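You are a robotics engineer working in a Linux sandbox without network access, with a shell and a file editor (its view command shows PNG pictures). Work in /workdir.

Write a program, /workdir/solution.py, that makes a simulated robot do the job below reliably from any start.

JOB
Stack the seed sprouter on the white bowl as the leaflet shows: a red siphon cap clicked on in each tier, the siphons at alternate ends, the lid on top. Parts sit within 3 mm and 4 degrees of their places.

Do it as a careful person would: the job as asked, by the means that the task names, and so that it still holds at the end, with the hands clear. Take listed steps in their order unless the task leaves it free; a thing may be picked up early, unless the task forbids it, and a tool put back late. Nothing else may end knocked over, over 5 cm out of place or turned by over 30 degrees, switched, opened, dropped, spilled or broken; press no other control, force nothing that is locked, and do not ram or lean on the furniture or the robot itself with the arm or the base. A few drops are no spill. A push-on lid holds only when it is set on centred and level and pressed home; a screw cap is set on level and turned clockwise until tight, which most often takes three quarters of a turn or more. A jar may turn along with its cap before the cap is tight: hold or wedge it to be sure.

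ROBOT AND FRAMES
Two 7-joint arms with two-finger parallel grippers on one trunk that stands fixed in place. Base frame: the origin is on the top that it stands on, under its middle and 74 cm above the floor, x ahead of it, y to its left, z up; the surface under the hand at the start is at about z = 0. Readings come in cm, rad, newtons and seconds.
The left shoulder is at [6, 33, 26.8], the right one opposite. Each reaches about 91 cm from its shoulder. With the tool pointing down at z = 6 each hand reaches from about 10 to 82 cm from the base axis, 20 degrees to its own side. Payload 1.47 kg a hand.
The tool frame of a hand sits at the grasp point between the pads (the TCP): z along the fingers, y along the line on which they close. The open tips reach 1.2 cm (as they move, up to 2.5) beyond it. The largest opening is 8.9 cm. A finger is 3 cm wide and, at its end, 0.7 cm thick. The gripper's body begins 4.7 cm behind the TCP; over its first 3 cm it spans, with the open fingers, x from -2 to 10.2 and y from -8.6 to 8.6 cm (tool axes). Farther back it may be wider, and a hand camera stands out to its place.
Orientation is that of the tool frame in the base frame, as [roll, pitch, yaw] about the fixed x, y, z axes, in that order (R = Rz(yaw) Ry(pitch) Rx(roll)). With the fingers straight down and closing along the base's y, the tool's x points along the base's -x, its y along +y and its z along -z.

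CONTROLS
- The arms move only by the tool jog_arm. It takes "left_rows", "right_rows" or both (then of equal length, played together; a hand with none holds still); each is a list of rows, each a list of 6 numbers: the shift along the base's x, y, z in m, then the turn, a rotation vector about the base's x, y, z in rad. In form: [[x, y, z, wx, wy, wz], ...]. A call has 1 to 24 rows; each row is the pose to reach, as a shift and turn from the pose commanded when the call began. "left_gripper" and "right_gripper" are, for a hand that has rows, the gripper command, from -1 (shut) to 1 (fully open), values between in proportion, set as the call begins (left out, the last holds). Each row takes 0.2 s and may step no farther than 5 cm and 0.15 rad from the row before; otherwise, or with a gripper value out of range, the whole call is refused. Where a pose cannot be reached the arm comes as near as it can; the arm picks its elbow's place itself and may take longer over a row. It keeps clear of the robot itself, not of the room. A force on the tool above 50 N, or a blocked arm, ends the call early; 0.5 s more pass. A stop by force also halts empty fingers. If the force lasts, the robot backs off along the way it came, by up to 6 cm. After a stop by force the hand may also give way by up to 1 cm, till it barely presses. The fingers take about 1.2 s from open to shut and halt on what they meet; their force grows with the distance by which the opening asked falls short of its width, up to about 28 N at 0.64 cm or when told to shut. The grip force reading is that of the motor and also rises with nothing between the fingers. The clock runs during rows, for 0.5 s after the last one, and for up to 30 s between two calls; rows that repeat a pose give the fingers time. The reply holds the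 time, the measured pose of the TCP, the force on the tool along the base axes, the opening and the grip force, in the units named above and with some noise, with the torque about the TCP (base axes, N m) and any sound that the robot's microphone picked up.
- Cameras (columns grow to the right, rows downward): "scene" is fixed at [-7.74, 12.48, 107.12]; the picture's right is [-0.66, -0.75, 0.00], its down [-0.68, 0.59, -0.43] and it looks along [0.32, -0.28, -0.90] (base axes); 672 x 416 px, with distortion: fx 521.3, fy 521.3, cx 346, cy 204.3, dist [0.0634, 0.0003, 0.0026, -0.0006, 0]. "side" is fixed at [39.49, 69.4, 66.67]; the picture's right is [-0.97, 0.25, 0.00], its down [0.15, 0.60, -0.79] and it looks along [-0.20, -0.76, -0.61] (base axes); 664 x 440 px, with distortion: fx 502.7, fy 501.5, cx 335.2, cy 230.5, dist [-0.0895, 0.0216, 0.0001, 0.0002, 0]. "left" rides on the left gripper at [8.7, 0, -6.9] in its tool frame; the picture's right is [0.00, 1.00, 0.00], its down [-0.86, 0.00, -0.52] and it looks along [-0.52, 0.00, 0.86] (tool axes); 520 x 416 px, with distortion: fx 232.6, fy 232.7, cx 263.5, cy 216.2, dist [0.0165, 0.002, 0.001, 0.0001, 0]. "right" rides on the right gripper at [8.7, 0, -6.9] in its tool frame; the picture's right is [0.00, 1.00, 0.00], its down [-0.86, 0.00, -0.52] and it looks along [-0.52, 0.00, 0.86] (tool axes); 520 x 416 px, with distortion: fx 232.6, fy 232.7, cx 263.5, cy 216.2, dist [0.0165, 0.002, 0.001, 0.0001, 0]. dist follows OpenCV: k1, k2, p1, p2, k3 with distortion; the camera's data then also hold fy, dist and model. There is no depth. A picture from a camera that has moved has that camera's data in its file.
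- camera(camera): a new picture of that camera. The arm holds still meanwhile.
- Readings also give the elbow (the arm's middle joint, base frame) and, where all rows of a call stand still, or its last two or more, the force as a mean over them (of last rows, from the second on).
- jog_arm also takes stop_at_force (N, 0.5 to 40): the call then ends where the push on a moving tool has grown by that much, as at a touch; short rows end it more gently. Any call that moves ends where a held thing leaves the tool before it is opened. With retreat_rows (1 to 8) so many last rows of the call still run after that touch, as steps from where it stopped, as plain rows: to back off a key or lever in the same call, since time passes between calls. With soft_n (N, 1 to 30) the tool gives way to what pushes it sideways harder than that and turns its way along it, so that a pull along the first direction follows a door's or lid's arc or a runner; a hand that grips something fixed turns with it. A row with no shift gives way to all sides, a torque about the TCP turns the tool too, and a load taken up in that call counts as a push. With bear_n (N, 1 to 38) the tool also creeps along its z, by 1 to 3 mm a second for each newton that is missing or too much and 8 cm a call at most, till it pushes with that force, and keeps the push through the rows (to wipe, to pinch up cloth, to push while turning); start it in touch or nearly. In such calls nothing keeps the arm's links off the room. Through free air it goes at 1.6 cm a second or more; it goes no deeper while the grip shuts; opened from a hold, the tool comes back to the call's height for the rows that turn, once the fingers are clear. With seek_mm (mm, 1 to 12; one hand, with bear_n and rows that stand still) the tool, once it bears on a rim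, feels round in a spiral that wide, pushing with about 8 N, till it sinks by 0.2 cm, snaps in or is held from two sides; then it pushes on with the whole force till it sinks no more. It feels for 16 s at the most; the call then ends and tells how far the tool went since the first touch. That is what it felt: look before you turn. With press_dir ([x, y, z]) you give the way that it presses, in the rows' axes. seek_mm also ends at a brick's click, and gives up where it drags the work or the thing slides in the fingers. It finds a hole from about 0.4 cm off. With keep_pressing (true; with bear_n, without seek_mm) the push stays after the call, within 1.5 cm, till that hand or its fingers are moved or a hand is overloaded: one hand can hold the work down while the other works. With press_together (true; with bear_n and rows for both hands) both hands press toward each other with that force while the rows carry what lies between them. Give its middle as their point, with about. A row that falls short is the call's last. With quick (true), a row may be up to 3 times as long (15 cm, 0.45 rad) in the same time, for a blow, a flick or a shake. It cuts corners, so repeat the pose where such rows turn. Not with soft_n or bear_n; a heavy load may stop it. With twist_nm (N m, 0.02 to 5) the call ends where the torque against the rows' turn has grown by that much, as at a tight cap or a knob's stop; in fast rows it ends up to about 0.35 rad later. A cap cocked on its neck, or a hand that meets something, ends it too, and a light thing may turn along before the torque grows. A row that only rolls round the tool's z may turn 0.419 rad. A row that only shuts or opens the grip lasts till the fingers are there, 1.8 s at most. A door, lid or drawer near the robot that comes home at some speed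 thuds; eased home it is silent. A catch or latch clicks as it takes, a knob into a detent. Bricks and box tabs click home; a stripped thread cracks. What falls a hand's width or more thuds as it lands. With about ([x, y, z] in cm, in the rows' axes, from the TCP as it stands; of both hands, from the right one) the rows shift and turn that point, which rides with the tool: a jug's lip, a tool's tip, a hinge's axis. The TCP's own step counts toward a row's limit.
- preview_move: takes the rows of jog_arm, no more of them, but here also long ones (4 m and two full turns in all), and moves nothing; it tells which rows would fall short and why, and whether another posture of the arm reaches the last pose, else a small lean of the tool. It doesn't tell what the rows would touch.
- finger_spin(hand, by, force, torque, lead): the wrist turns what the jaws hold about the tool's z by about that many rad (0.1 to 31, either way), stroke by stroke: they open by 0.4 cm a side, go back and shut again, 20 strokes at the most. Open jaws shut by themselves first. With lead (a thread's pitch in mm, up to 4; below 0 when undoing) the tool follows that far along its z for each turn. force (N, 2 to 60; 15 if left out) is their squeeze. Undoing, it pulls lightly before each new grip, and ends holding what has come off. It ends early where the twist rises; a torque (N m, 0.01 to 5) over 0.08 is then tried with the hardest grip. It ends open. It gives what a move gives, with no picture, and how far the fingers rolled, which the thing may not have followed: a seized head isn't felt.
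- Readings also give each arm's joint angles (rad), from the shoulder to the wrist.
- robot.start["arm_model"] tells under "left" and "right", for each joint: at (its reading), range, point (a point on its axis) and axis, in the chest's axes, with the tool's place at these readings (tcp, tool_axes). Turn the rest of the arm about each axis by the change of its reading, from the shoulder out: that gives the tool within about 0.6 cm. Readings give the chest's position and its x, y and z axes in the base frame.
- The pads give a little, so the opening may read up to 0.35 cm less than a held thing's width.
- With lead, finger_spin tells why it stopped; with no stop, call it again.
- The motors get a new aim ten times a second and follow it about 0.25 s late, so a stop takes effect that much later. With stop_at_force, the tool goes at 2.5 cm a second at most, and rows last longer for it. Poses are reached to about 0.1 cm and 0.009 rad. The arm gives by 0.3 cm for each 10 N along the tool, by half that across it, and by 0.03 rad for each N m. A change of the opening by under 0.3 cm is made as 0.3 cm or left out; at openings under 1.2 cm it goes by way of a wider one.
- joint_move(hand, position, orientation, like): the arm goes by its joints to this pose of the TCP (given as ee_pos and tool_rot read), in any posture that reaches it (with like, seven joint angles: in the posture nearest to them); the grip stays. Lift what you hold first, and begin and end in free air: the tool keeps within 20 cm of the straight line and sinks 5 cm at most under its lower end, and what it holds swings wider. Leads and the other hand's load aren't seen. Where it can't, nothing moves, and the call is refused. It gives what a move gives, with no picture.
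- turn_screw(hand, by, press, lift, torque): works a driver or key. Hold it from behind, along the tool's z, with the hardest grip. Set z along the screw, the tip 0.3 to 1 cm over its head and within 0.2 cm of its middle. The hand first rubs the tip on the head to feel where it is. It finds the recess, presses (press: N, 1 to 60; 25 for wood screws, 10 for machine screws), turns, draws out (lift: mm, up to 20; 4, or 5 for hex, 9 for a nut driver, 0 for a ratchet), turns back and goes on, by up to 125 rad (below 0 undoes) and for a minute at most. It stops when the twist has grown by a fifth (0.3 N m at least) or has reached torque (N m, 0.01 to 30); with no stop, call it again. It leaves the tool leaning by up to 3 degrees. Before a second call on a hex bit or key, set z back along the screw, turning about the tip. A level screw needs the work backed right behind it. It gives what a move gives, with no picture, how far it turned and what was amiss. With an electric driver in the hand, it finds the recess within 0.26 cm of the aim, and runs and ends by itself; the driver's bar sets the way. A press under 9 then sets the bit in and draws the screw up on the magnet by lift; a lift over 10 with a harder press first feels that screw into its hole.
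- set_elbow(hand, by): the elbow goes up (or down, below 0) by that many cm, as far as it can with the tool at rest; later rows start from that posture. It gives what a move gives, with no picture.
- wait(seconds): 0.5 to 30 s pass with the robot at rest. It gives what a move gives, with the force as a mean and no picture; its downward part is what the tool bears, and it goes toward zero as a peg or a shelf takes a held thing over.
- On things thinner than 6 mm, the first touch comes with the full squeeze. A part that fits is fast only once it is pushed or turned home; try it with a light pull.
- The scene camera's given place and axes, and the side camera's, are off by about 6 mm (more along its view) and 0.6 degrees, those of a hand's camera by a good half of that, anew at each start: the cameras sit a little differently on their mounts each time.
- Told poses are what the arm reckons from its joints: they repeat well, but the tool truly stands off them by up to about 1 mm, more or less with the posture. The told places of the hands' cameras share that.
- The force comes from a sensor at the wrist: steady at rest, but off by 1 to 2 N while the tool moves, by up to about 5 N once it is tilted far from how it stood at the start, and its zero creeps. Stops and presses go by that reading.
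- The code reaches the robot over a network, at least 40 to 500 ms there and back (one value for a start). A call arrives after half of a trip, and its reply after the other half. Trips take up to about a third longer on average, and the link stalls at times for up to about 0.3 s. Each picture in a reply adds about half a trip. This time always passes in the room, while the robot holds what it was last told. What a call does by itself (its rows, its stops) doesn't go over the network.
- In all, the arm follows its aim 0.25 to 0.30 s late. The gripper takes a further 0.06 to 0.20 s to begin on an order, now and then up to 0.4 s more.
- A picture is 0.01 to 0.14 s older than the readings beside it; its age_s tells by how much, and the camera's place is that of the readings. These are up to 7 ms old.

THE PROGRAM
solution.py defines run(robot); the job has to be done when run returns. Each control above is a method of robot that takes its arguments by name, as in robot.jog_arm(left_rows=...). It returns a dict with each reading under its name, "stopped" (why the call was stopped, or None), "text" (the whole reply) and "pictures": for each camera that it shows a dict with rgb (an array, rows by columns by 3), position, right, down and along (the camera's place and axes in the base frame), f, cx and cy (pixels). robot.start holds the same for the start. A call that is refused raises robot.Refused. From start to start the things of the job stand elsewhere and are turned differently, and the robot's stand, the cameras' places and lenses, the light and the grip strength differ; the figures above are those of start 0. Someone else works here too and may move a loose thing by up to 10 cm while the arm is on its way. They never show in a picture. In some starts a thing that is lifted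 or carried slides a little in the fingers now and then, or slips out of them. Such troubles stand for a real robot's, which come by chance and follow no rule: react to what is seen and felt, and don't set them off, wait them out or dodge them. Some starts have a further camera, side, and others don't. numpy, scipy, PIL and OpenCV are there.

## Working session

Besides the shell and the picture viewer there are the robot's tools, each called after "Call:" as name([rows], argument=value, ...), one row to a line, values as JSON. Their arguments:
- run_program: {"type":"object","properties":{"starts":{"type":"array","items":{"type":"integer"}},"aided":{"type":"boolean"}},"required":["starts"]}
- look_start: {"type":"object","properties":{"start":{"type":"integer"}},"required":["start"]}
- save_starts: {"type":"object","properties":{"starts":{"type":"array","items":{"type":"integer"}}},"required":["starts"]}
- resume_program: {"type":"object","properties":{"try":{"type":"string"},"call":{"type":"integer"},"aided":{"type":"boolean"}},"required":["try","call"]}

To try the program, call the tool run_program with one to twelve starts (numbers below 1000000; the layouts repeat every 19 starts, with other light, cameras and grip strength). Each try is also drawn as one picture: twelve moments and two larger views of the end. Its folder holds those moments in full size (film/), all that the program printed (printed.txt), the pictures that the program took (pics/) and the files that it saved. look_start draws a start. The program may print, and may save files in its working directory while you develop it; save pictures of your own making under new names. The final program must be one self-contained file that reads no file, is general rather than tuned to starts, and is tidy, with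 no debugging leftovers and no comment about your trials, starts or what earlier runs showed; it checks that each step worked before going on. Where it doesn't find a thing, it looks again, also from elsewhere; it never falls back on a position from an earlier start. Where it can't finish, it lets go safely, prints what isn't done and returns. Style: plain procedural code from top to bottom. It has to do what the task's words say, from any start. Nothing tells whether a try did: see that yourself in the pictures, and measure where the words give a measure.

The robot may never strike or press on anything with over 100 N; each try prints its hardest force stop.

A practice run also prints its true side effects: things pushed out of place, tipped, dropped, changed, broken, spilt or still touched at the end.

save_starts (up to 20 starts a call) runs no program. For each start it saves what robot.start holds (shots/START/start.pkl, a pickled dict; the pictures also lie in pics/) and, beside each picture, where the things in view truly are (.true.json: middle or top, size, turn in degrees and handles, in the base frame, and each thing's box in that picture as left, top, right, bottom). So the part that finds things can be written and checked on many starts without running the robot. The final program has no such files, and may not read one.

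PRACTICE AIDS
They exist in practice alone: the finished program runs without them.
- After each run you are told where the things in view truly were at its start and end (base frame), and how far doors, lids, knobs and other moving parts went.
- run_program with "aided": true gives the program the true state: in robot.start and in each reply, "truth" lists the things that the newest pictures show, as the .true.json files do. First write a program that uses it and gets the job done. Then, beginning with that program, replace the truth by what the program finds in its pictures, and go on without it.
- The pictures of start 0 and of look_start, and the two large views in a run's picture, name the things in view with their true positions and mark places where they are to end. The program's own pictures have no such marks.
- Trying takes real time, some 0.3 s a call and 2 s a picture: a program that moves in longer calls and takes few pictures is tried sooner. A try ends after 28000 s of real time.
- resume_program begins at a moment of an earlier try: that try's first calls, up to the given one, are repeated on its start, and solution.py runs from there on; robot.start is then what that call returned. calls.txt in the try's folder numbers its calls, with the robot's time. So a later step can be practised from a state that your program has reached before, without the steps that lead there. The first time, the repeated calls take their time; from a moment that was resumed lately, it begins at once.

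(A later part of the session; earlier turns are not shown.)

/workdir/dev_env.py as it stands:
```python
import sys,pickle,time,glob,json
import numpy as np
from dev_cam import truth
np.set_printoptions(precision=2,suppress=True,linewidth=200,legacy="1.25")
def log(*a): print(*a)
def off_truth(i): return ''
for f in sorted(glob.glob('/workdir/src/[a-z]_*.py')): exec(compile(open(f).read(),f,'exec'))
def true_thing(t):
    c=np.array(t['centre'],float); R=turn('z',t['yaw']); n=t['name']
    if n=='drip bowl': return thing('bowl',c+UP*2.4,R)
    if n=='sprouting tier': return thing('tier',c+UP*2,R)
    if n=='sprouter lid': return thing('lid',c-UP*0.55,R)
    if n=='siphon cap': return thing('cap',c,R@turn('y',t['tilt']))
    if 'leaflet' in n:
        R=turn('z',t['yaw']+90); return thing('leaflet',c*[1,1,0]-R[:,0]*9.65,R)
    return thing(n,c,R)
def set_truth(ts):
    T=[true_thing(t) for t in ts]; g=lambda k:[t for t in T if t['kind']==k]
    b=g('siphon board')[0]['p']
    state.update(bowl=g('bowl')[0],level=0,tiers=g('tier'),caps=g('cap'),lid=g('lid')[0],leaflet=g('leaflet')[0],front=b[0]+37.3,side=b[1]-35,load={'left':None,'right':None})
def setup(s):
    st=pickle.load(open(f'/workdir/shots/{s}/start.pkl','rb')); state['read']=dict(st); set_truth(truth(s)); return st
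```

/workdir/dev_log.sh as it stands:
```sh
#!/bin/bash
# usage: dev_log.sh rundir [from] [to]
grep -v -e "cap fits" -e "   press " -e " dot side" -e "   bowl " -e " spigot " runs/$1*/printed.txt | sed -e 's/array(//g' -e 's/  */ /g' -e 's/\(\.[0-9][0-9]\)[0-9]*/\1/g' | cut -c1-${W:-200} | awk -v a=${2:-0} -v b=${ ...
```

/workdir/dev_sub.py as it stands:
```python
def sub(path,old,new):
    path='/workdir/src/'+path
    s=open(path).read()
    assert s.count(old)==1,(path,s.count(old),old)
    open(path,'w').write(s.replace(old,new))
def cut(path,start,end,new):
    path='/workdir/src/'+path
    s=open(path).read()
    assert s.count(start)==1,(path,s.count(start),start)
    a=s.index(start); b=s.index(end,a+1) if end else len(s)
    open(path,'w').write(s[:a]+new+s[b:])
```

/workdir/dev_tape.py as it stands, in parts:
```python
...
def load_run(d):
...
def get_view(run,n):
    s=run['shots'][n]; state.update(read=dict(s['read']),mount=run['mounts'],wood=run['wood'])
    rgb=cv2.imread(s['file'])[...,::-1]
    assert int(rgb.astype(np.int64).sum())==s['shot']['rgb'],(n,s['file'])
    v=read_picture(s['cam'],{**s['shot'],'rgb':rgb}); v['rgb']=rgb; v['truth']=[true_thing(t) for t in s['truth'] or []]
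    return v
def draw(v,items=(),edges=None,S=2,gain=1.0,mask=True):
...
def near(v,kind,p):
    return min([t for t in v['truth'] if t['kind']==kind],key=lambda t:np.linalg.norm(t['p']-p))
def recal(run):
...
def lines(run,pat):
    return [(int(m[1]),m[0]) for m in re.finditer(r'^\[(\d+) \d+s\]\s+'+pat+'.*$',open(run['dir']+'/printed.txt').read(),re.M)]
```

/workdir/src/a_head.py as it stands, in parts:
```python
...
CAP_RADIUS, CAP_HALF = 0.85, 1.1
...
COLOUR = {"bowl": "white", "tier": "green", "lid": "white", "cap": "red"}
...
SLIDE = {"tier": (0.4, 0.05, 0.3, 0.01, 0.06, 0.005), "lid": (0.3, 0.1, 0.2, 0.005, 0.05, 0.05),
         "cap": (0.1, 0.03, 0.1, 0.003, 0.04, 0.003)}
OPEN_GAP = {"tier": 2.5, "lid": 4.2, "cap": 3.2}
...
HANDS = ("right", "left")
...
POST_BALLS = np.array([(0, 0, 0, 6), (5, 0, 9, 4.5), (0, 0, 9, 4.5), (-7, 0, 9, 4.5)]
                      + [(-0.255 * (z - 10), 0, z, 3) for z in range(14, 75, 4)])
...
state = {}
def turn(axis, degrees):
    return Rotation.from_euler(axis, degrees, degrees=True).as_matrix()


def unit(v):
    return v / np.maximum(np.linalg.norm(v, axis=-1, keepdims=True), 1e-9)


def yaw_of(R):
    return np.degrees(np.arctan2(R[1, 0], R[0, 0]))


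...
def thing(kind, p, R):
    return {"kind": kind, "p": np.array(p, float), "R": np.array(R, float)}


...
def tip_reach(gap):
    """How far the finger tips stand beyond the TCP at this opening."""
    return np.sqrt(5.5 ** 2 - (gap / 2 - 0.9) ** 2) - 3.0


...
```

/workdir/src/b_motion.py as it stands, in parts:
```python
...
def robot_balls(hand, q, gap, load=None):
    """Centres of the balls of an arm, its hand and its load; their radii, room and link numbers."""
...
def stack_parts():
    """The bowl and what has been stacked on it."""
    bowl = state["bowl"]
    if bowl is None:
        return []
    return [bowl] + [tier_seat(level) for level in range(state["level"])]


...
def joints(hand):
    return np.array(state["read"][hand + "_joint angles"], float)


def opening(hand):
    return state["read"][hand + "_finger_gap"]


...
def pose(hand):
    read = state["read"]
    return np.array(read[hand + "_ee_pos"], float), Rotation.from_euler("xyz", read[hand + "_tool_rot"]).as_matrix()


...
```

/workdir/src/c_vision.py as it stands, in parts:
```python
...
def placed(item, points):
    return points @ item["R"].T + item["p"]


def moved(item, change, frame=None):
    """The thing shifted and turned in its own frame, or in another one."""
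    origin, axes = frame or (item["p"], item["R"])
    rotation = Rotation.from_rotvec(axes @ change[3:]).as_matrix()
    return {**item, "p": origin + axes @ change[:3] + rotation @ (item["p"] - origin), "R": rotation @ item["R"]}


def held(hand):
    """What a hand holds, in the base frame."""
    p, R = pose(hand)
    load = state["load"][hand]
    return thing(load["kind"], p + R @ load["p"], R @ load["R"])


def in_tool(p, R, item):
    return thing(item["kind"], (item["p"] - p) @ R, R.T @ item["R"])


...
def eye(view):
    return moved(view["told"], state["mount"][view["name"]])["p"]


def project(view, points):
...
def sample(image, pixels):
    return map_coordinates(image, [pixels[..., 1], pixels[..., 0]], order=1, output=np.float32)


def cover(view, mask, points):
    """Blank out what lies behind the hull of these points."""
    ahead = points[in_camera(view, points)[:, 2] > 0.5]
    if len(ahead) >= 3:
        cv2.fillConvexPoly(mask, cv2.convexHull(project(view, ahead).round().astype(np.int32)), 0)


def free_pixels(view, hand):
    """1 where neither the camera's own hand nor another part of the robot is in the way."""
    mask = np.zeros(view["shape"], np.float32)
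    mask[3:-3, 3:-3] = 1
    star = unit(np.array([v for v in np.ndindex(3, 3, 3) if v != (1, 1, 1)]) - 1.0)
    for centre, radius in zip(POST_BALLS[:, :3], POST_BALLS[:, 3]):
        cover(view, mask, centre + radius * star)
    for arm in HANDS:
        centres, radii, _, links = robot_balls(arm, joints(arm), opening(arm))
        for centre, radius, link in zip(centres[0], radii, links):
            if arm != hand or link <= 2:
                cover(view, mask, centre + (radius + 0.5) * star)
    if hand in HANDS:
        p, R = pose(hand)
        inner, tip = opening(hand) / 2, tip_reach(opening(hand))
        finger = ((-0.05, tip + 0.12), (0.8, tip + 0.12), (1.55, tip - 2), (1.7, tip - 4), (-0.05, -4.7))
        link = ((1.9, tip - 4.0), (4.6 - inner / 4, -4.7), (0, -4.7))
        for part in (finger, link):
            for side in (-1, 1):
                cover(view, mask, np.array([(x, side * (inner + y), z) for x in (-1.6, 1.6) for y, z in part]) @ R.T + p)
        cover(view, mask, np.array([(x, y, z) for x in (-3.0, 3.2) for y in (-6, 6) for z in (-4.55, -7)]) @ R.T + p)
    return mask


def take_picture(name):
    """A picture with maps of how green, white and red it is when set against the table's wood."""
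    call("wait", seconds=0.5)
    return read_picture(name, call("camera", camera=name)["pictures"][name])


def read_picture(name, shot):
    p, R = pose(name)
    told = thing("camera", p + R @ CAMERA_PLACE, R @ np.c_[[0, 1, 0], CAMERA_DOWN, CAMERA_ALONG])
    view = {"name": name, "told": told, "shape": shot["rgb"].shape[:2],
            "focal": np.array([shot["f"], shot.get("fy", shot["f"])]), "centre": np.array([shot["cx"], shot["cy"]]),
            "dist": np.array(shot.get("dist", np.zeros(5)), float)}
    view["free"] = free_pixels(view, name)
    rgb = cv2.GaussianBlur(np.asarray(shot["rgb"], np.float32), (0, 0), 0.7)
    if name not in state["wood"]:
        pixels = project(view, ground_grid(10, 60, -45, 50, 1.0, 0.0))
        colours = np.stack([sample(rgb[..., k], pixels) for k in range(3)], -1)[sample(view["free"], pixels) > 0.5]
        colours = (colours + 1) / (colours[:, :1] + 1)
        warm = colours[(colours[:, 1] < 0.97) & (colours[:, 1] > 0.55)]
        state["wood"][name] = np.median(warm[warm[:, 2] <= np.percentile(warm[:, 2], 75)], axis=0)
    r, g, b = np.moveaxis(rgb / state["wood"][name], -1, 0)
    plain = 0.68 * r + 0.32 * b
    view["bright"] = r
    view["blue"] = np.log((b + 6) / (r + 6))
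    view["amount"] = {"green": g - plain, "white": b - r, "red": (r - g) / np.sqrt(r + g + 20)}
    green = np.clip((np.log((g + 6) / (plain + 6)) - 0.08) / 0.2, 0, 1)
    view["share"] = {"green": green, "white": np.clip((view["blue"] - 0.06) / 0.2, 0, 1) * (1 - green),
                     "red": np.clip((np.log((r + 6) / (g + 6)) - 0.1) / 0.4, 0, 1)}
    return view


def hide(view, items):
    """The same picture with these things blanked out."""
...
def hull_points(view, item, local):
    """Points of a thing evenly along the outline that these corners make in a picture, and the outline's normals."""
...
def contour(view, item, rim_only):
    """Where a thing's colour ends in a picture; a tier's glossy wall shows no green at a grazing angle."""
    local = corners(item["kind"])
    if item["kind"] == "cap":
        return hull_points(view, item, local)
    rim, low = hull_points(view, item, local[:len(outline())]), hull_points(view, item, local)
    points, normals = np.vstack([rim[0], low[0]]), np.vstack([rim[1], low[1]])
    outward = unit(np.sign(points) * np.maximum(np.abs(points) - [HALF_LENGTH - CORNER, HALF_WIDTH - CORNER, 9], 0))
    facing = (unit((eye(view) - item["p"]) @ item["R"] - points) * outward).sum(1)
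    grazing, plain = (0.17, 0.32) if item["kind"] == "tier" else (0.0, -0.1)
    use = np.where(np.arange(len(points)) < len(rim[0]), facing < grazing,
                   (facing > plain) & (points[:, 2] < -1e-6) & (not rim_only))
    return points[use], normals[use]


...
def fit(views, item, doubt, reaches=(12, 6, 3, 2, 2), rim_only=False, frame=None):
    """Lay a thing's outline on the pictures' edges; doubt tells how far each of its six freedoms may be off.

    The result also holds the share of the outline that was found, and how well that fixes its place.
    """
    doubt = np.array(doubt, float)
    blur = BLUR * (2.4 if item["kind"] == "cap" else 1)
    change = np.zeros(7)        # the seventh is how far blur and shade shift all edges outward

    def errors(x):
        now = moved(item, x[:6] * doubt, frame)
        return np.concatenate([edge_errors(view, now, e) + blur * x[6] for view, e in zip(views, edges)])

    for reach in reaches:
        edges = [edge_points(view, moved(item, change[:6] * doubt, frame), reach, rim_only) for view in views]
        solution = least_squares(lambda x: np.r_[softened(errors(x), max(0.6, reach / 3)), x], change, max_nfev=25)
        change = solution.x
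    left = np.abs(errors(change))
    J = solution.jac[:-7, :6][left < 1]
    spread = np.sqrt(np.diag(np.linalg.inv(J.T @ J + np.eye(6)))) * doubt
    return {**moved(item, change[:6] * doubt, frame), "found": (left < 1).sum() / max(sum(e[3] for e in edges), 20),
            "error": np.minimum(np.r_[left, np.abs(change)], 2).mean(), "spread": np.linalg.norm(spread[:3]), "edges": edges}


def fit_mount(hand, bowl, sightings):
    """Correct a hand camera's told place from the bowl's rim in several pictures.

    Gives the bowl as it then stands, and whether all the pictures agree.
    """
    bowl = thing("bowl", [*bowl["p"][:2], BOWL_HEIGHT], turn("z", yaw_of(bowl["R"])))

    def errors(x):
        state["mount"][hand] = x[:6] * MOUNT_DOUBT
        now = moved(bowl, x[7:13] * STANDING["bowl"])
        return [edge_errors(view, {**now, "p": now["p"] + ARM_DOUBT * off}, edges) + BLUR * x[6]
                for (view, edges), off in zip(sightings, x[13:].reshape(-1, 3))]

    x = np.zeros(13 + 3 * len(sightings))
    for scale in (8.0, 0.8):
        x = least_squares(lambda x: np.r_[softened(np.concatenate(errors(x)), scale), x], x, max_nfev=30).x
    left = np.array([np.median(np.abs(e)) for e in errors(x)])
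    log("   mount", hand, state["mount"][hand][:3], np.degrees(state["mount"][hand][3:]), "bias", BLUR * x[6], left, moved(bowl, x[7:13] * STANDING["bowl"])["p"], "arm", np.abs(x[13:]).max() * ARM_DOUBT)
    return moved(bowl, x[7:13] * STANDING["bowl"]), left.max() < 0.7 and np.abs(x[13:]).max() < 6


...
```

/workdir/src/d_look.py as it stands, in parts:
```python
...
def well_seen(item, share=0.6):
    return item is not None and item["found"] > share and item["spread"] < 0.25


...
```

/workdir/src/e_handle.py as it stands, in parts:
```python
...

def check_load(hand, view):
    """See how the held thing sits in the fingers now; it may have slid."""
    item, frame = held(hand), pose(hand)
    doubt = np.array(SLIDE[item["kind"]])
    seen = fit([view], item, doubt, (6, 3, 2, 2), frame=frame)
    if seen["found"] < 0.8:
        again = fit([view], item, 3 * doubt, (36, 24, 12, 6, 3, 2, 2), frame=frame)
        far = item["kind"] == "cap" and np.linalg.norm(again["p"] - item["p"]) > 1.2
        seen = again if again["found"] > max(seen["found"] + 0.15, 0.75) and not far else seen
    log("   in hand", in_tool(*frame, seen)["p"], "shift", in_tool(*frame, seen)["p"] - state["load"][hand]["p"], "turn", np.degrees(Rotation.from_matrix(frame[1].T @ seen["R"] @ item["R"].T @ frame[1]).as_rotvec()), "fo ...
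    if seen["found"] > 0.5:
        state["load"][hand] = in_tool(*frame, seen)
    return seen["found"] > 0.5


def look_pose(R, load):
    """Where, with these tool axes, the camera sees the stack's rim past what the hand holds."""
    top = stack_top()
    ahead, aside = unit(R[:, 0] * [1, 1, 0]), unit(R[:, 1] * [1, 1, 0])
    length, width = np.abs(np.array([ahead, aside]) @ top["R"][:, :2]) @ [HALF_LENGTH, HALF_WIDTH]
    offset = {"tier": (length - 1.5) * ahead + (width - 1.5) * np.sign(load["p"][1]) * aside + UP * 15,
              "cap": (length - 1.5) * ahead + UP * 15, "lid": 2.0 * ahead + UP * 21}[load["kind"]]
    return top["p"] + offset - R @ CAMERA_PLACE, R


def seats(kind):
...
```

```bash
cd /workdir && W=230 ./dev_log.sh 015_start23 | grep -E "STEP|in hand|shut|nest|survey" | cut -c1-190 | head -70
```

```text
[0 0s] STEP get_ready 0 level 0
[9 13s] survey ('lid', [ 42.4, -28.5, 1.8]), 0.96) ('tier', [36.8, 23.1, 4.9]), 0.92) ('tier', [ 40. , -12.5, 4.9]), 0.84) ('tier', [41.6, 41.5, 4.9]), 0.83) ('tier', [ 42.4, -28.5, 4.9]), 0
[49 67s] STEP stack_tier 0 level 0
[63 90s] shut 0.29 [-0.1 0.1 0. ] [-0.04 -4.86 0.49]
[68 96s] in hand [ 0.02 -4.9 0.44] shift [ 0.06 -0.04 -0.05] turn [0.01 0.02 0.22] found 0.96 0.08 ERR [-0.01 -0.05 -0.09] yaw -1 tilt 0
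[74 102s] in hand [ 0.01 -4.87 0.46] shift [-0.01 0.03 0.02] turn [ 0.04 0.07 -0.1 ] found 0.98 0.08 ERR [-0.05 -0.02 -0.12] yaw -0 tilt 0
[78 109s] nest -0.05 [0.04, 0.02, -0.01]
[83 114s] STEP fit_siphon 0 level 1
[105 149s] shut 1.71 [-0.7 -0.4 0.3] [-0.1 -0. 2.68]
[127 183s] shut 1.68 [-0.4 -0.3 0.4] [ 0.05 -0. 2.26]
[132 190s] in hand [-0.16 -0.05 2.37] shift [-0.22 -0.05 0.11] turn [ 0.01 -5.56 0. ] found 0.7 0.11 ERR [ 0. 0.17 -0.14] yaw 0 tilt 0
[135 193s] in hand [-0.14 -0.05 2.38] shift [ 0.03 -0. 0.01] turn [0.01 0.3 0. ] found 0.5 0.13 ERR [-0.05 0.1 -0.17] yaw 0 tilt 6
[152 218s] survey ('lid', [ 42.4, -28.1, 1.8]), 0.97) ('tier', [36.8, 22.7, 4.9]), 0.91) ('tier', [41.6, 41.1, 4.9]), 0.84) ('tier', [ 42.4, -28.1, 4.9]), 0.62) ('tier', [34.8, 3.1, 4.9]), 0
[152 218s] STEP fit_siphon 1 level 1
[169 240s] shut 1.68 [-0.1 0.5 0.1] [ 0.05 -0. 2.3 ]
[174 247s] in hand [ 0. -0.02 2.32] shift [-0.05 -0.02 0.02] turn [ 0.01 -0.98 -0. ] found 0.85 0.1 ERR [ 0.06 -0.14 -0.15] yaw 0 tilt 0
[180 253s] in hand [ 0. -0.02 2.35] shift [0. 0. 0.03] turn [-0. -0.12 -0. ] found 0.85 0.1 ERR [ 0.07 -0.13 -0.21] yaw 0 tilt 1
[206 286s] STEP stack_tier 0 level 1
[221 312s] shut 0.29 [-0.3 -0.4 0.2] [-0.02 4.86 0.47]
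[227 319s] in hand [-0.07 4.78 0.46] shift [-0.05 -0.08 -0. ] turn [ 0.12 -0.14 -0.14] found 0.75 0.11 ERR [ 0.02 0.11 -0.07] yaw -0 tilt 0
[233 325s] in hand [-0.09 4.8 0.49] shift [-0.02 0.02 0.03] turn [-0.2 0.18 -0.04] found 0.98 0.09 ERR [-0. 0.1 -0.07] yaw -0 tilt 0
[238 331s] nest -0.02 [0.0, -0.11, 0.0]
[243 336s] STEP fit_siphon 0 level 2
[260 364s] shut 1.68 [0. 0.4 0.4] [-0.1 -0. 2.68]
[285 400s] shut 1.68 [-0.2 -0.4 0.5] [-0.04 -0. 2.29]
[290 407s] in hand [-0.09 -0.08 3.46] shift [-0.05 -0.08 1.17] turn [ 0.01 -20.66 0. ] found 0.77 0.26 ERR [ 0.02 -0.02 -1.17] yaw 0 tilt 0
[293 410s] in hand [-0.12 -0.08 3.44] shift [-0.03 -0. -0.02] turn [ 0. -0.33 0. ] found 0.18 0.13 ERR [ 0.23 -0.35 -1.02] yaw 0 tilt 21
[310 436s] survey ('lid', [ 42.4, -28.1, 1.8]), 0.96) ('tier', [41.6, 41.1, 4.9]), 0.82) ('tier', [ 42.4, -28.1, 4.9]), 0.63) ('tier', [34.4, 3.1, 4.9]), 0.44) ('tier', [ 6. , -32.5, 4.9]), 
[310 436s] STEP fit_siphon 1 level 2
[325 457s] shut 1.68 [-0.1 0.2 0.1] [-0.01 0. 2.31]
[330 463s] in hand [-0.1 0.04 2.32] shift [-0.08 0.04 0.02] turn [-0.01 -1.92 0. ] found 0.9 0.1 ERR [ 0.13 -0.11 -0.18] yaw 0 tilt 0
[335 468s] in hand [-0.09 -0.03 2.32] shift [ 0. -0.07 -0.01] turn [0.01 0.14 0. ] found 0.85 0.1 ERR [ 0.06 -0.15 -0.13] yaw 0 tilt 2
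[372 511s] survey ('lid', [ 42.4, -28.5, 1.8]), 0.96) ('tier', [41.6, 41.1, 4.9]), 0.84) ('tier', [ 42.4, -28.5, 4.9]), 0.64) ('tier', [33.2, 6.7, 4.9]), 0.46) ('tier', [ 6. , -32.5, 4.9]), 
[404 550s] survey ('lid', [ 42.4, -28.1, 1.8]), 0.97) ('tier', [41.6, 40.7, 4.9]), 0.82) ('tier', [33.2, 6.7, 4.9]), 0.45) ('tier', [ 6. , -32.5, 4.9]), 0.44) ('tier', [ 42. , -28.1, 4.9]), 
[404 550s] STEP fit_siphon 2 level 2
[432 587s] survey ('lid', [ 42.4, -28.1, 1.8]), 0.97) ('tier', [41.6, 41.1, 4.9]), 0.83) ('tier', [ 42.4, -28.1, 4.9]), 0.63) ('tier', [33.2, 6.7, 4.9]), 0.45) ('tier', [ 6. , -32.5, 4.9]), 
[432 587s] STEP fit_siphon 3 level 2
[436 592s] STEP stack_tier 0 level 2
[449 611s] shut 0.29 [-0.3 -0.2 0.6] [-0.01 -4.86 0.42]
[455 619s] in hand [ 0.13 -4.88 0.47] shift [ 0.14 -0.02 0.06] turn [-0.06 2. -0.14] found 0.33 0.23 ERR [-0.25 0.46 0.18] yaw 0 tilt 1
[471 644s] survey ('lid', [ 42.4, -28.5, 1.8]), 0.95) ('tier', [ 39.6, -12.5, 4.9]), 0.82) ('tier', [ 42.4, -28.5, 4.9]), 0.63) ('tier', [33.2, 6.7, 4.9]), 0.45) ('tier', [ 6. , -32.5, 4.9])
[471 644s] STEP stack_tier 1 level 2
[485 664s] shut 0.29 [0.2 0.3 0.7] [ 0.03 -4.86 0.39]
[492 672s] in hand [ 0.1 -4.84 0.38] shift [ 0.08 0.02 -0.01] turn [ 0.15 -0.09 0.16] found 0.77 0.1 ERR [-0.05 0. -0.07] yaw -0 tilt 0
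[498 678s] in hand [ 0.12 -4.86 0.4 ] shift [ 0.01 -0.02 0.02] turn [ 0.12 -0.06 -0.1 ] found 1.0 0.08 ERR [-0.01 0.03 -0.09] yaw -0 tilt 0
[502 684s] nest -0.07 [-0.02, 0.09, 0.01]
[507 690s] STEP fit_siphon 0 level 3
[536 727s] survey ('lid', [ 42.8, -28.5, 1.8]), 0.96) ('tier', [ 42.8, -28.5, 4.9]), 0.63) ('tier', [33.2, 6.7, 4.9]), 0.44) ('tier', [ 6. , -32.5, 4.9]), 0.4) ('tier', [ 7.2, 32.7, 4.9]), 0
[536 727s] STEP fit_siphon 1 level 3
[565 771s] survey ('lid', [ 42.4, -28.1, 1.8]), 0.96) ('tier', [ 42.4, -28.1, 4.9]), 0.62) ('tier', [34.4, 3.1, 4.9]), 0.45) ('tier', [ 6. , -32.5, 4.9]), 0.4) ('tier', [ 7.2, 32.7, 4.9]), 0
[565 771s] STEP fit_siphon 2 level 3
[591 810s] survey ('lid', [ 42.4, -28.5, 1.8]), 0.96) ('tier', [ 42.4, -28.5, 4.9]), 0.63) ('tier', [34.4, 3.1, 4.9]), 0.44) ('tier', [ 6. , -32.5, 4.9]), 0.4) ('tier', [ 7.2, 32.7, 4.9]), 0
[591 810s] STEP fit_siphon 3 level 3
[617 849s] survey ('lid', [ 42.4, -28.5, 1.8]), 0.96) ('tier', [ 42.4, -28.5, 4.9]), 0.63) ('tier', [33.6, 6.7, 4.9]), 0.44) ('tier', [ 6. , -32.5, 4.9]), 0.39) ('tier', [55.6, 29.5, 4.9]), 
[617 849s] STEP fit_siphon 4 level 3
[648 891s] survey ('lid', [ 42.4, -28.5, 1.8]), 0.97) ('tier', [ 42.4, -28.5, 4.9]), 0.65) ('tier', [33.2, 6.7, 4.9]), 0.44) ('tier', [ 6. , -32.5, 4.9]), 0.4) ('tier', [ 7.2, 32.7, 4.9]), 0
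[648 891s] STEP fit_siphon 5 level 3
[677 933s] survey ('lid', [ 42.8, -28.5, 1.8]), 0.96) ('tier', [ 42.8, -28.5, 4.9]), 0.65) ('tier', [33.2, 6.7, 4.9]), 0.45) ('tier', [ 6. , -32.5, 4.9]), 0.4) ('tier', [55.6, 29.5, 4.9]), 0
[677 933s] STEP fit_siphon 6 level 3
[706 975s] survey ('lid', [ 42.4, -28.5, 1.8]), 0.96) ('tier', [ 42.4, -28.5, 4.9]), 0.66) ('tier', [33.2, 6.7, 4.9]), 0.45) ('tier', [ 6. , -32.5, 4.9]), 0.41) ('tier', [55.6, 29.5, 4.9]), 
[706 975s] STEP fit_siphon 7 level 3
[735 1018s] survey ('lid', [ 42.4, -28.1, 1.8]), 0.96) ('tier', [ 42.4, -28.1, 4.9]), 0.62) ('tier', [33.6, 7.1, 4.9]), 0.44) ('tier', [ 6. , -32.5, 4.9]), 0.41) ('tier', [ 7.2, 32.7, 4.9]),
[735 1018s] STEP fit_siphon 8 level 3
[761 1056s] survey ('lid', [ 42.8, -28.5, 1.8]), 0.96) ('tier', [ 42.8, -28.5, 4.9]), 0.66) ('tier', [33.6, 6.7, 4.9]), 0.44) ('tier', [ 6. , -32.5, 4.9]), 0.41) ('tier', [55.6, 29.5, 4.9]),
[761 1056s] STEP fit_siphon 9 level 3
[792 1098s] survey ('lid', [ 42.4, -28.5, 1.8]), 0.97) ('tier', [ 42.4, -28.5, 4.9]), 0.66) ('tier', [34.4, 2.7, 4.9]), 0.44) ('tier', [ 6. , -32.5, 4.9]), 0.4) ('tier', [ 7.2, 32.7, 4.9]), 
[792 1098s] STEP fit_siphon 10 level 3
[821 1142s] survey ('lid', [ 42.4, -28.1, 1.8]), 0.96) ('tier', [ 42.4, -28.1, 4.9]), 0.63) ('tier', [33.6, 6.7, 4.9]), 0.45) ('tier', [ 6. , -32.5, 4.9]), 0.4) ('tier', [55.6, 29.5, 4.9]), 
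[821 1142s] STEP fit_siphon 11 level 3
[850 1183s] survey ('lid', [ 42.8, -28.5, 1.8]), 0.97) ('tier', [ 42.8, -28.5, 4.9]), 0.64) ('tier', [34.8, 3.1, 4.9]), 0.44) ('tier', [ 6. , -32.5, 4.9]), 0.4) ('tier', [ 7.2, 32.7, 4.9]), 
```

```bash
cd /workdir && python - <<'EOF'
import sys; sys.path.insert(0,'/workdir')
from dev_tape import *
run=recal(load_run('015_start23'))
ims=[]
for n,lp in ((455,[-0.01,-4.86,0.42]),(492,[0.03,-4.86,0.39]),(498,[0.03,-4.86,0.39]),(227,[-0.02,4.86,0.47])):
    v=get_view(run,n); p,R=pose(v['name'])
    it=thing('tier',p+R@np.array(lp),R@np.diag([1,-1,-1.]))
    t=near(v,'tier',it['p']); print(n,in_tool(p,R,t)['p'])
    ims.append(draw(v,[it],S=2,mask=True,gain=1.2)[::1,::1])
im=np.vstack([np.hstack(ims[:2]),np.hstack(ims[2:])]); cv2.imwrite('v/t.png',cv2.resize(im,None,fx=0.75,fy=0.75,interpolation=cv2.INTER_AREA))
EOF
```

```text
   mount right [-0.16 -0.04  0.13] [ 0.07 -0.1   0.12] bias 0.07510255573180641 [0.05 0.14 0.07 0.1  0.07 0.11] [33.37  5.17  4.79] arm 0.01759467793326342
   mount left [ 0.13  0.13 -0.09] [0.34 0.16 0.12] bias -0.1344952045711906 [0.14 0.16 0.1  0.11 0.16 0.1 ] [33.34  5.24  4.87] arm 0.07198781350155835
455 [-0.32 -4.83  0.65]
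492 [ 0.08 -4.8   0.31]
498 [ 0.08 -4.87  0.31]
227 [0.03 4.84 0.39]
```

View /workdir/v/t.png

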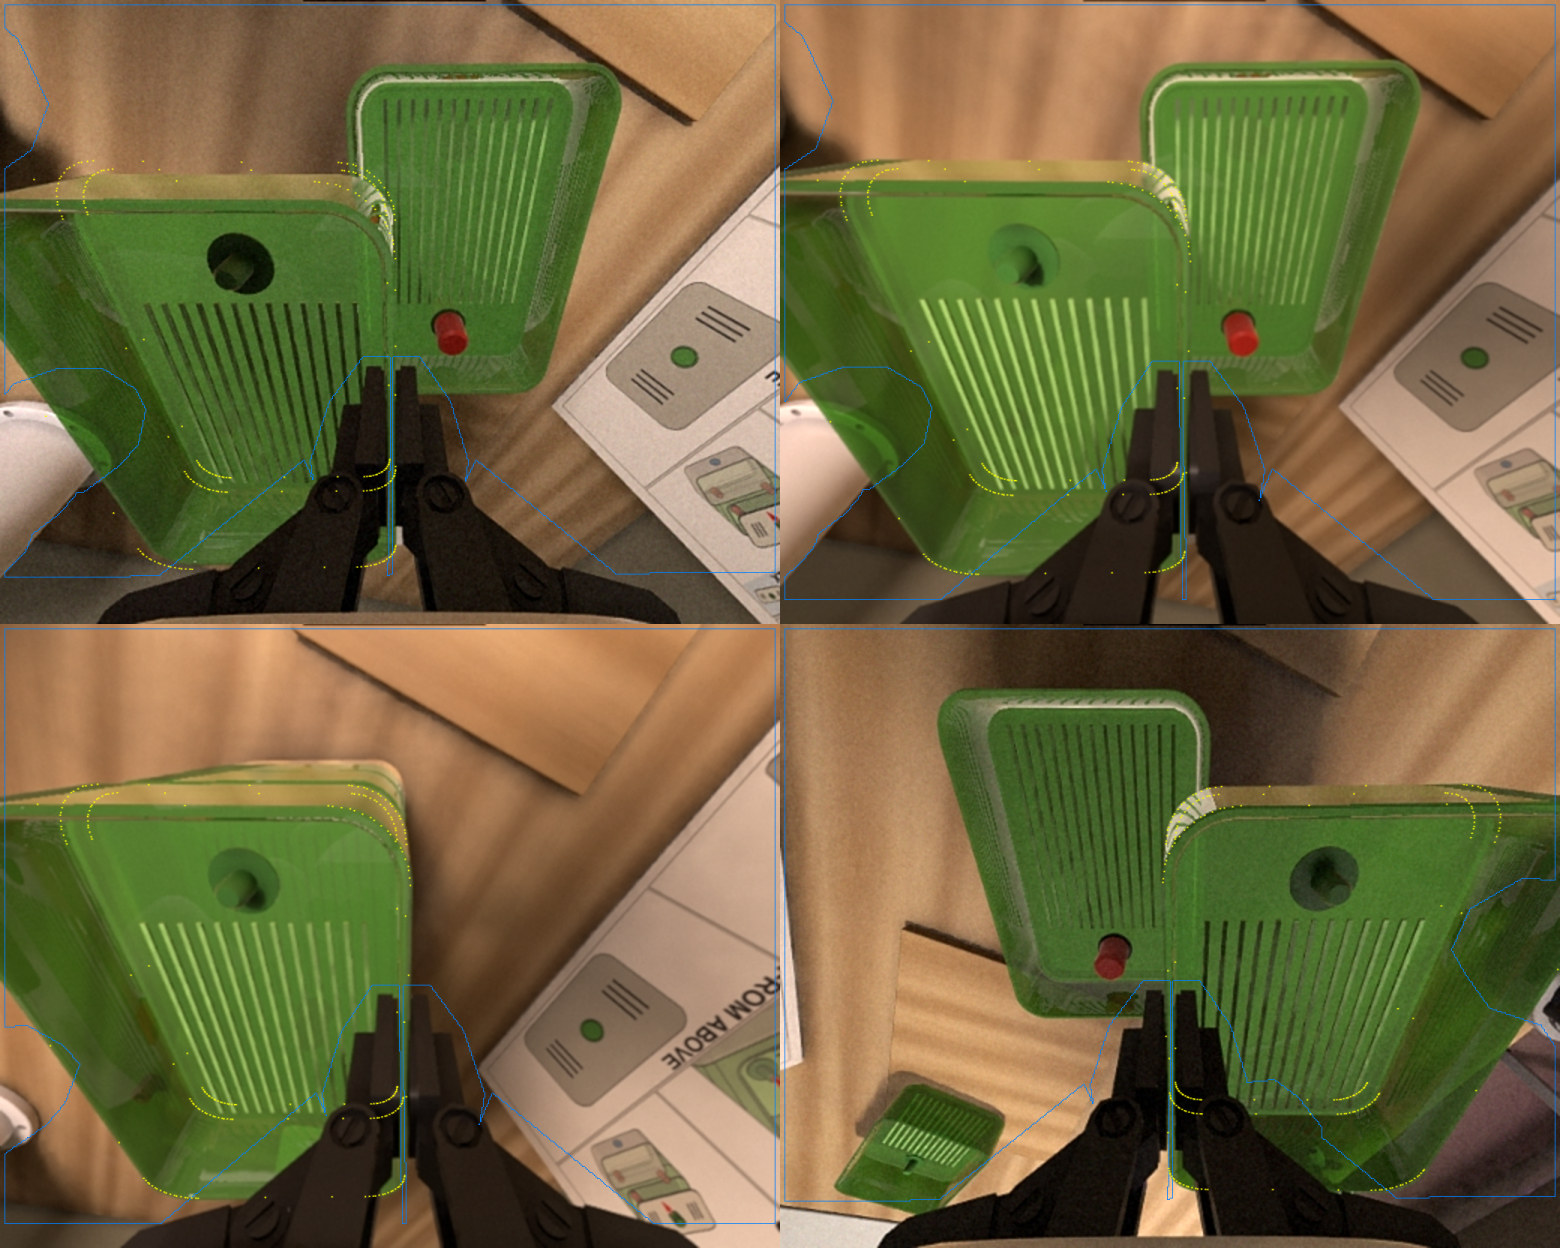

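```bash
cd /workdir && python - <<'EOF'
from dev_sub import *
# ---- masks: own hand apart from the rest of the robot
cut('c_vision.py','def free_pixels(view, hand):','def take_picture','''def past_hand(view, hand):
    """1 where the camera's own hand is not in the way."""
    mask = np.zeros(view["shape"], np.float32)
    mask[3:-3, 3:-3] = 1
    p, R = pose(hand)
    inner, tip = opening(hand) / 2, tip_reach(opening(hand))
    finger = ((-0.05, tip + 0.12), (0.8, tip + 0.12), (1.55, tip - 2), (1.7, tip - 4), (-0.05, -4.7))
    link = ((1.9, tip - 4.0), (4.6 - inner / 4, -4.7), (0, -4.7))
    for part in (finger, link):
        for side in (-1, 1):
            cover(view, mask, np.array([(x, side * (inner + y), z) for x in (-1.6, 1.6) for y, z in part]) @ R.T + p)
    cover(view, mask, np.array([(x, y, z) for x in (-3.0, 3.2) for y in (-6, 6) for z in (-4.55, -7)]) @ R.T + p)
    return mask


def past_robot(view, hand):
    """1 where no part of the robot is in the way."""
    mask = view["near"].copy()
    star = unit(np.array([v for v in np.ndindex(3, 3, 3) if v != (1, 1, 1)]) - 1.0)
    for centre, radius in zip(POST_BALLS[:, :3], POST_BALLS[:, 3]):
        cover(view, mask, centre + radius * star)
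    for arm in HANDS:
        centres, radii, _, links = robot_balls(arm, joints(arm), opening(arm))
        for centre, radius, link in zip(centres[0], radii, links):
            if arm != hand or link <= 2:
                cover(view, mask, centre + (radius + 0.5) * star)
    return mask


''')
sub('c_vision.py','''    view["free"] = free_pixels(view, name)
''','''    view["near"] = past_hand(view, name)
    view["free"] = past_robot(view, name)
''')
sub('c_vision.py','''    if item["kind"] == "cap":
        return hull_points(view, item, local)
''','''    if item["kind"] == "cap":
        points, normals = hull_points(view, item, local)
        use = (points[:, 2] < 0.1 - CAP_HALF) | (not rim_only)
        return points[use], normals[use]
''')
sub('c_vision.py','max(sum(e[3] for e in edges), 20)','max(sum(e[3] for e in edges), 8 if item["kind"] == "cap" else 20)')
sub('c_vision.py','''def fit_mount(''','''def best_change(view, item, changes, frame, rim_only):
    """Of these changes, the one that best lays a thing's outline on the edge of its colour."""
    points, normals = contour(view, item, rim_only)
    pixels = project(view, np.array([placed(moved(item, change, frame), points) for change in changes]))
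    share, score = view["share"][COLOUR[item["kind"]]], 0.0
    for width in (2, 4) if item["kind"] == "cap" else (3, 8):
        inner, outer = pixels - width * normals, pixels + width * normals
        score += (sample(share, inner) - sample(share, outer)) * sample(view["free"], inner) * sample(view["free"], outer)
    return changes[score.sum(1).argmax()]


def fit_mount(''')
cut('e_handle.py','def check_load(hand, view):','def look_pose','''def check_load(hand, view):
    """See how the held thing sits in the fingers now; it may have slid.

    Of a cap, one picture cannot tell which way it slid, so one that did counts as not held well.
    """
    item, frame = held(hand), pose(hand)
    kind = item["kind"]
    doubt = np.array(SLIDE[kind])
    view = hide({**view, "free": view["near"]}, {"tier": stack_parts()[1:], "lid": [state["leaflet"]], "cap": []}[kind])
    seen = fit([view], item, doubt, (6, 3, 2, 2), kind == "cap", frame)
    if kind == "cap":
        log("   cap in hand", in_tool(*frame, seen)["p"] - state["load"][hand]["p"], "found", seen["found"], off_truth(item))
        return seen["found"] > 0.5 and np.linalg.norm(seen["p"] - item["p"]) < 0.3
    if seen["found"] < 0.85:
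        slides = [np.array([x, 0, z, 0, pitch, 0]) for x in np.arange(-1.6, 1.7, 0.2) for z in np.arange(-0.6, 1.7, 0.3)
                  for pitch in np.arange(-0.21, 0.22, 0.035)]
        again = fit([view], moved(item, best_change(view, item, slides, frame, False), frame), doubt, frame=frame)
        seen = again if again["found"] > seen["found"] + 0.05 else seen
    log("   in hand", in_tool(*frame, seen)["p"], "shift", in_tool(*frame, seen)["p"] - state["load"][hand]["p"], "turn", np.degrees(Rotation.from_matrix(frame[1].T @ seen["R"] @ item["R"].T @ frame[1]).as_rotvec()), "found", seen["found"], seen["spread"], off_truth(seen))
    if well_seen(seen):
        state["load"][hand] = in_tool(*frame, seen)
    return well_seen(seen)


''')
sub('a_head.py','''"cap": (0.1, 0.03, 0.1, 0.003, 0.04, 0.003)}''','''"cap": (0.15, 0.04, 0.15, 0.001, 0.001, 0.001)}''')
EOF
cat > dev_held.py <<'EOF'
from dev_tape import *
import dev_env
L=[]
def log(*a): L.append(a)
dev_env.log=log
rng=np.random.default_rng(0)
for name in sys.argv[1:]:
    run=recal(load_run(name)); shuts=lines(run,'shut')
    for n,l in lines(run,'(cap )?in hand'):
        m,s=[x for x in shuts if x[0]<n][-1]
        gap=float(s.split('shut')[1].split()[0]); kind='tier' if gap<1 else 'cap' if gap<2 else 'lid'
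        v=get_view(run,n); hand=v['name']; p,R=pose(hand)
        lp=np.array([float(x) for x in re.findall(r'\[([^\]]*)\]',s)[-1].split()])
        t=near(v,kind,p+R@lp); tl=in_tool(p,R,t)
        LR=np.diag([1,-1,-1.])@turn('z',0 if kind=='cap' else 90*round(yaw_of(np.diag([1,-1,-1.])@tl['R'])/90))
        bowl=[t for t in v['truth'] if t['kind']=='bowl']
        if bowl: keep=bowl[0]
        level=sum(1 for x in lines(run,'STEP (fit_siphon|close_lid) 0') if x[0]<n and 'siphon' in x[1])
        state.update(bowl=keep,level=level,leaflet=[t for t in get_view(run,min(run['shots']))['truth'] if t['kind']=='leaflet'][0]); v=get_view(run,n)
        state['load']={hand:thing(kind,lp,LR)}; t0=time.time(); ok=check_load(hand,v); base=state['load'][hand]; dt=time.time()-t0
        txt=' '.join(str(round(x,2)) if isinstance(x,float) else str(x) for x in L[-1])
        res=[]
        for k in range(6):
            ch=np.array([rng.uniform(-1,1),0,rng.uniform(-1,0.3),0,rng.uniform(-.12,.12),0])*(0.6 if kind=='cap' else 1)
            state['load']={hand:moved(base,ch,(np.zeros(3),np.eye(3)))}; o=check_load(hand,v)
            res.append(('%.2f'%np.linalg.norm((state['load'][hand]['p']-base['p'])[:2 if kind=='cap' else 3])) if o else '-')
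        print(name[9:],n,kind,ok,txt,'| true',tl['p'],'|',*res,'%.1fs'%dt)
EOF
python dev_held.py 015_start5 015_start20 015_start23 015_start38 | sed -e 's/  */ /g' | cut -c1-220
```

```text
Traceback (most recent call last):
  File "/workdir/dev_held.py", line 19, in <module>
    state.update(bowl=keep,level=level,leaflet=[t for t in get_view(run,min(run['shots']))['truth'] if t['kind']=='leaflet'][0]); v=get_view(run,n)
                                               ~~~~~~~~~~~~~~~~~~~~~~~~~~~~~~~~~~~~~~~~~~~~~~~~~~~~~~~~~~~~~~~~~~~~~~~~~~~~~^^^
IndexError: list index out of range
```

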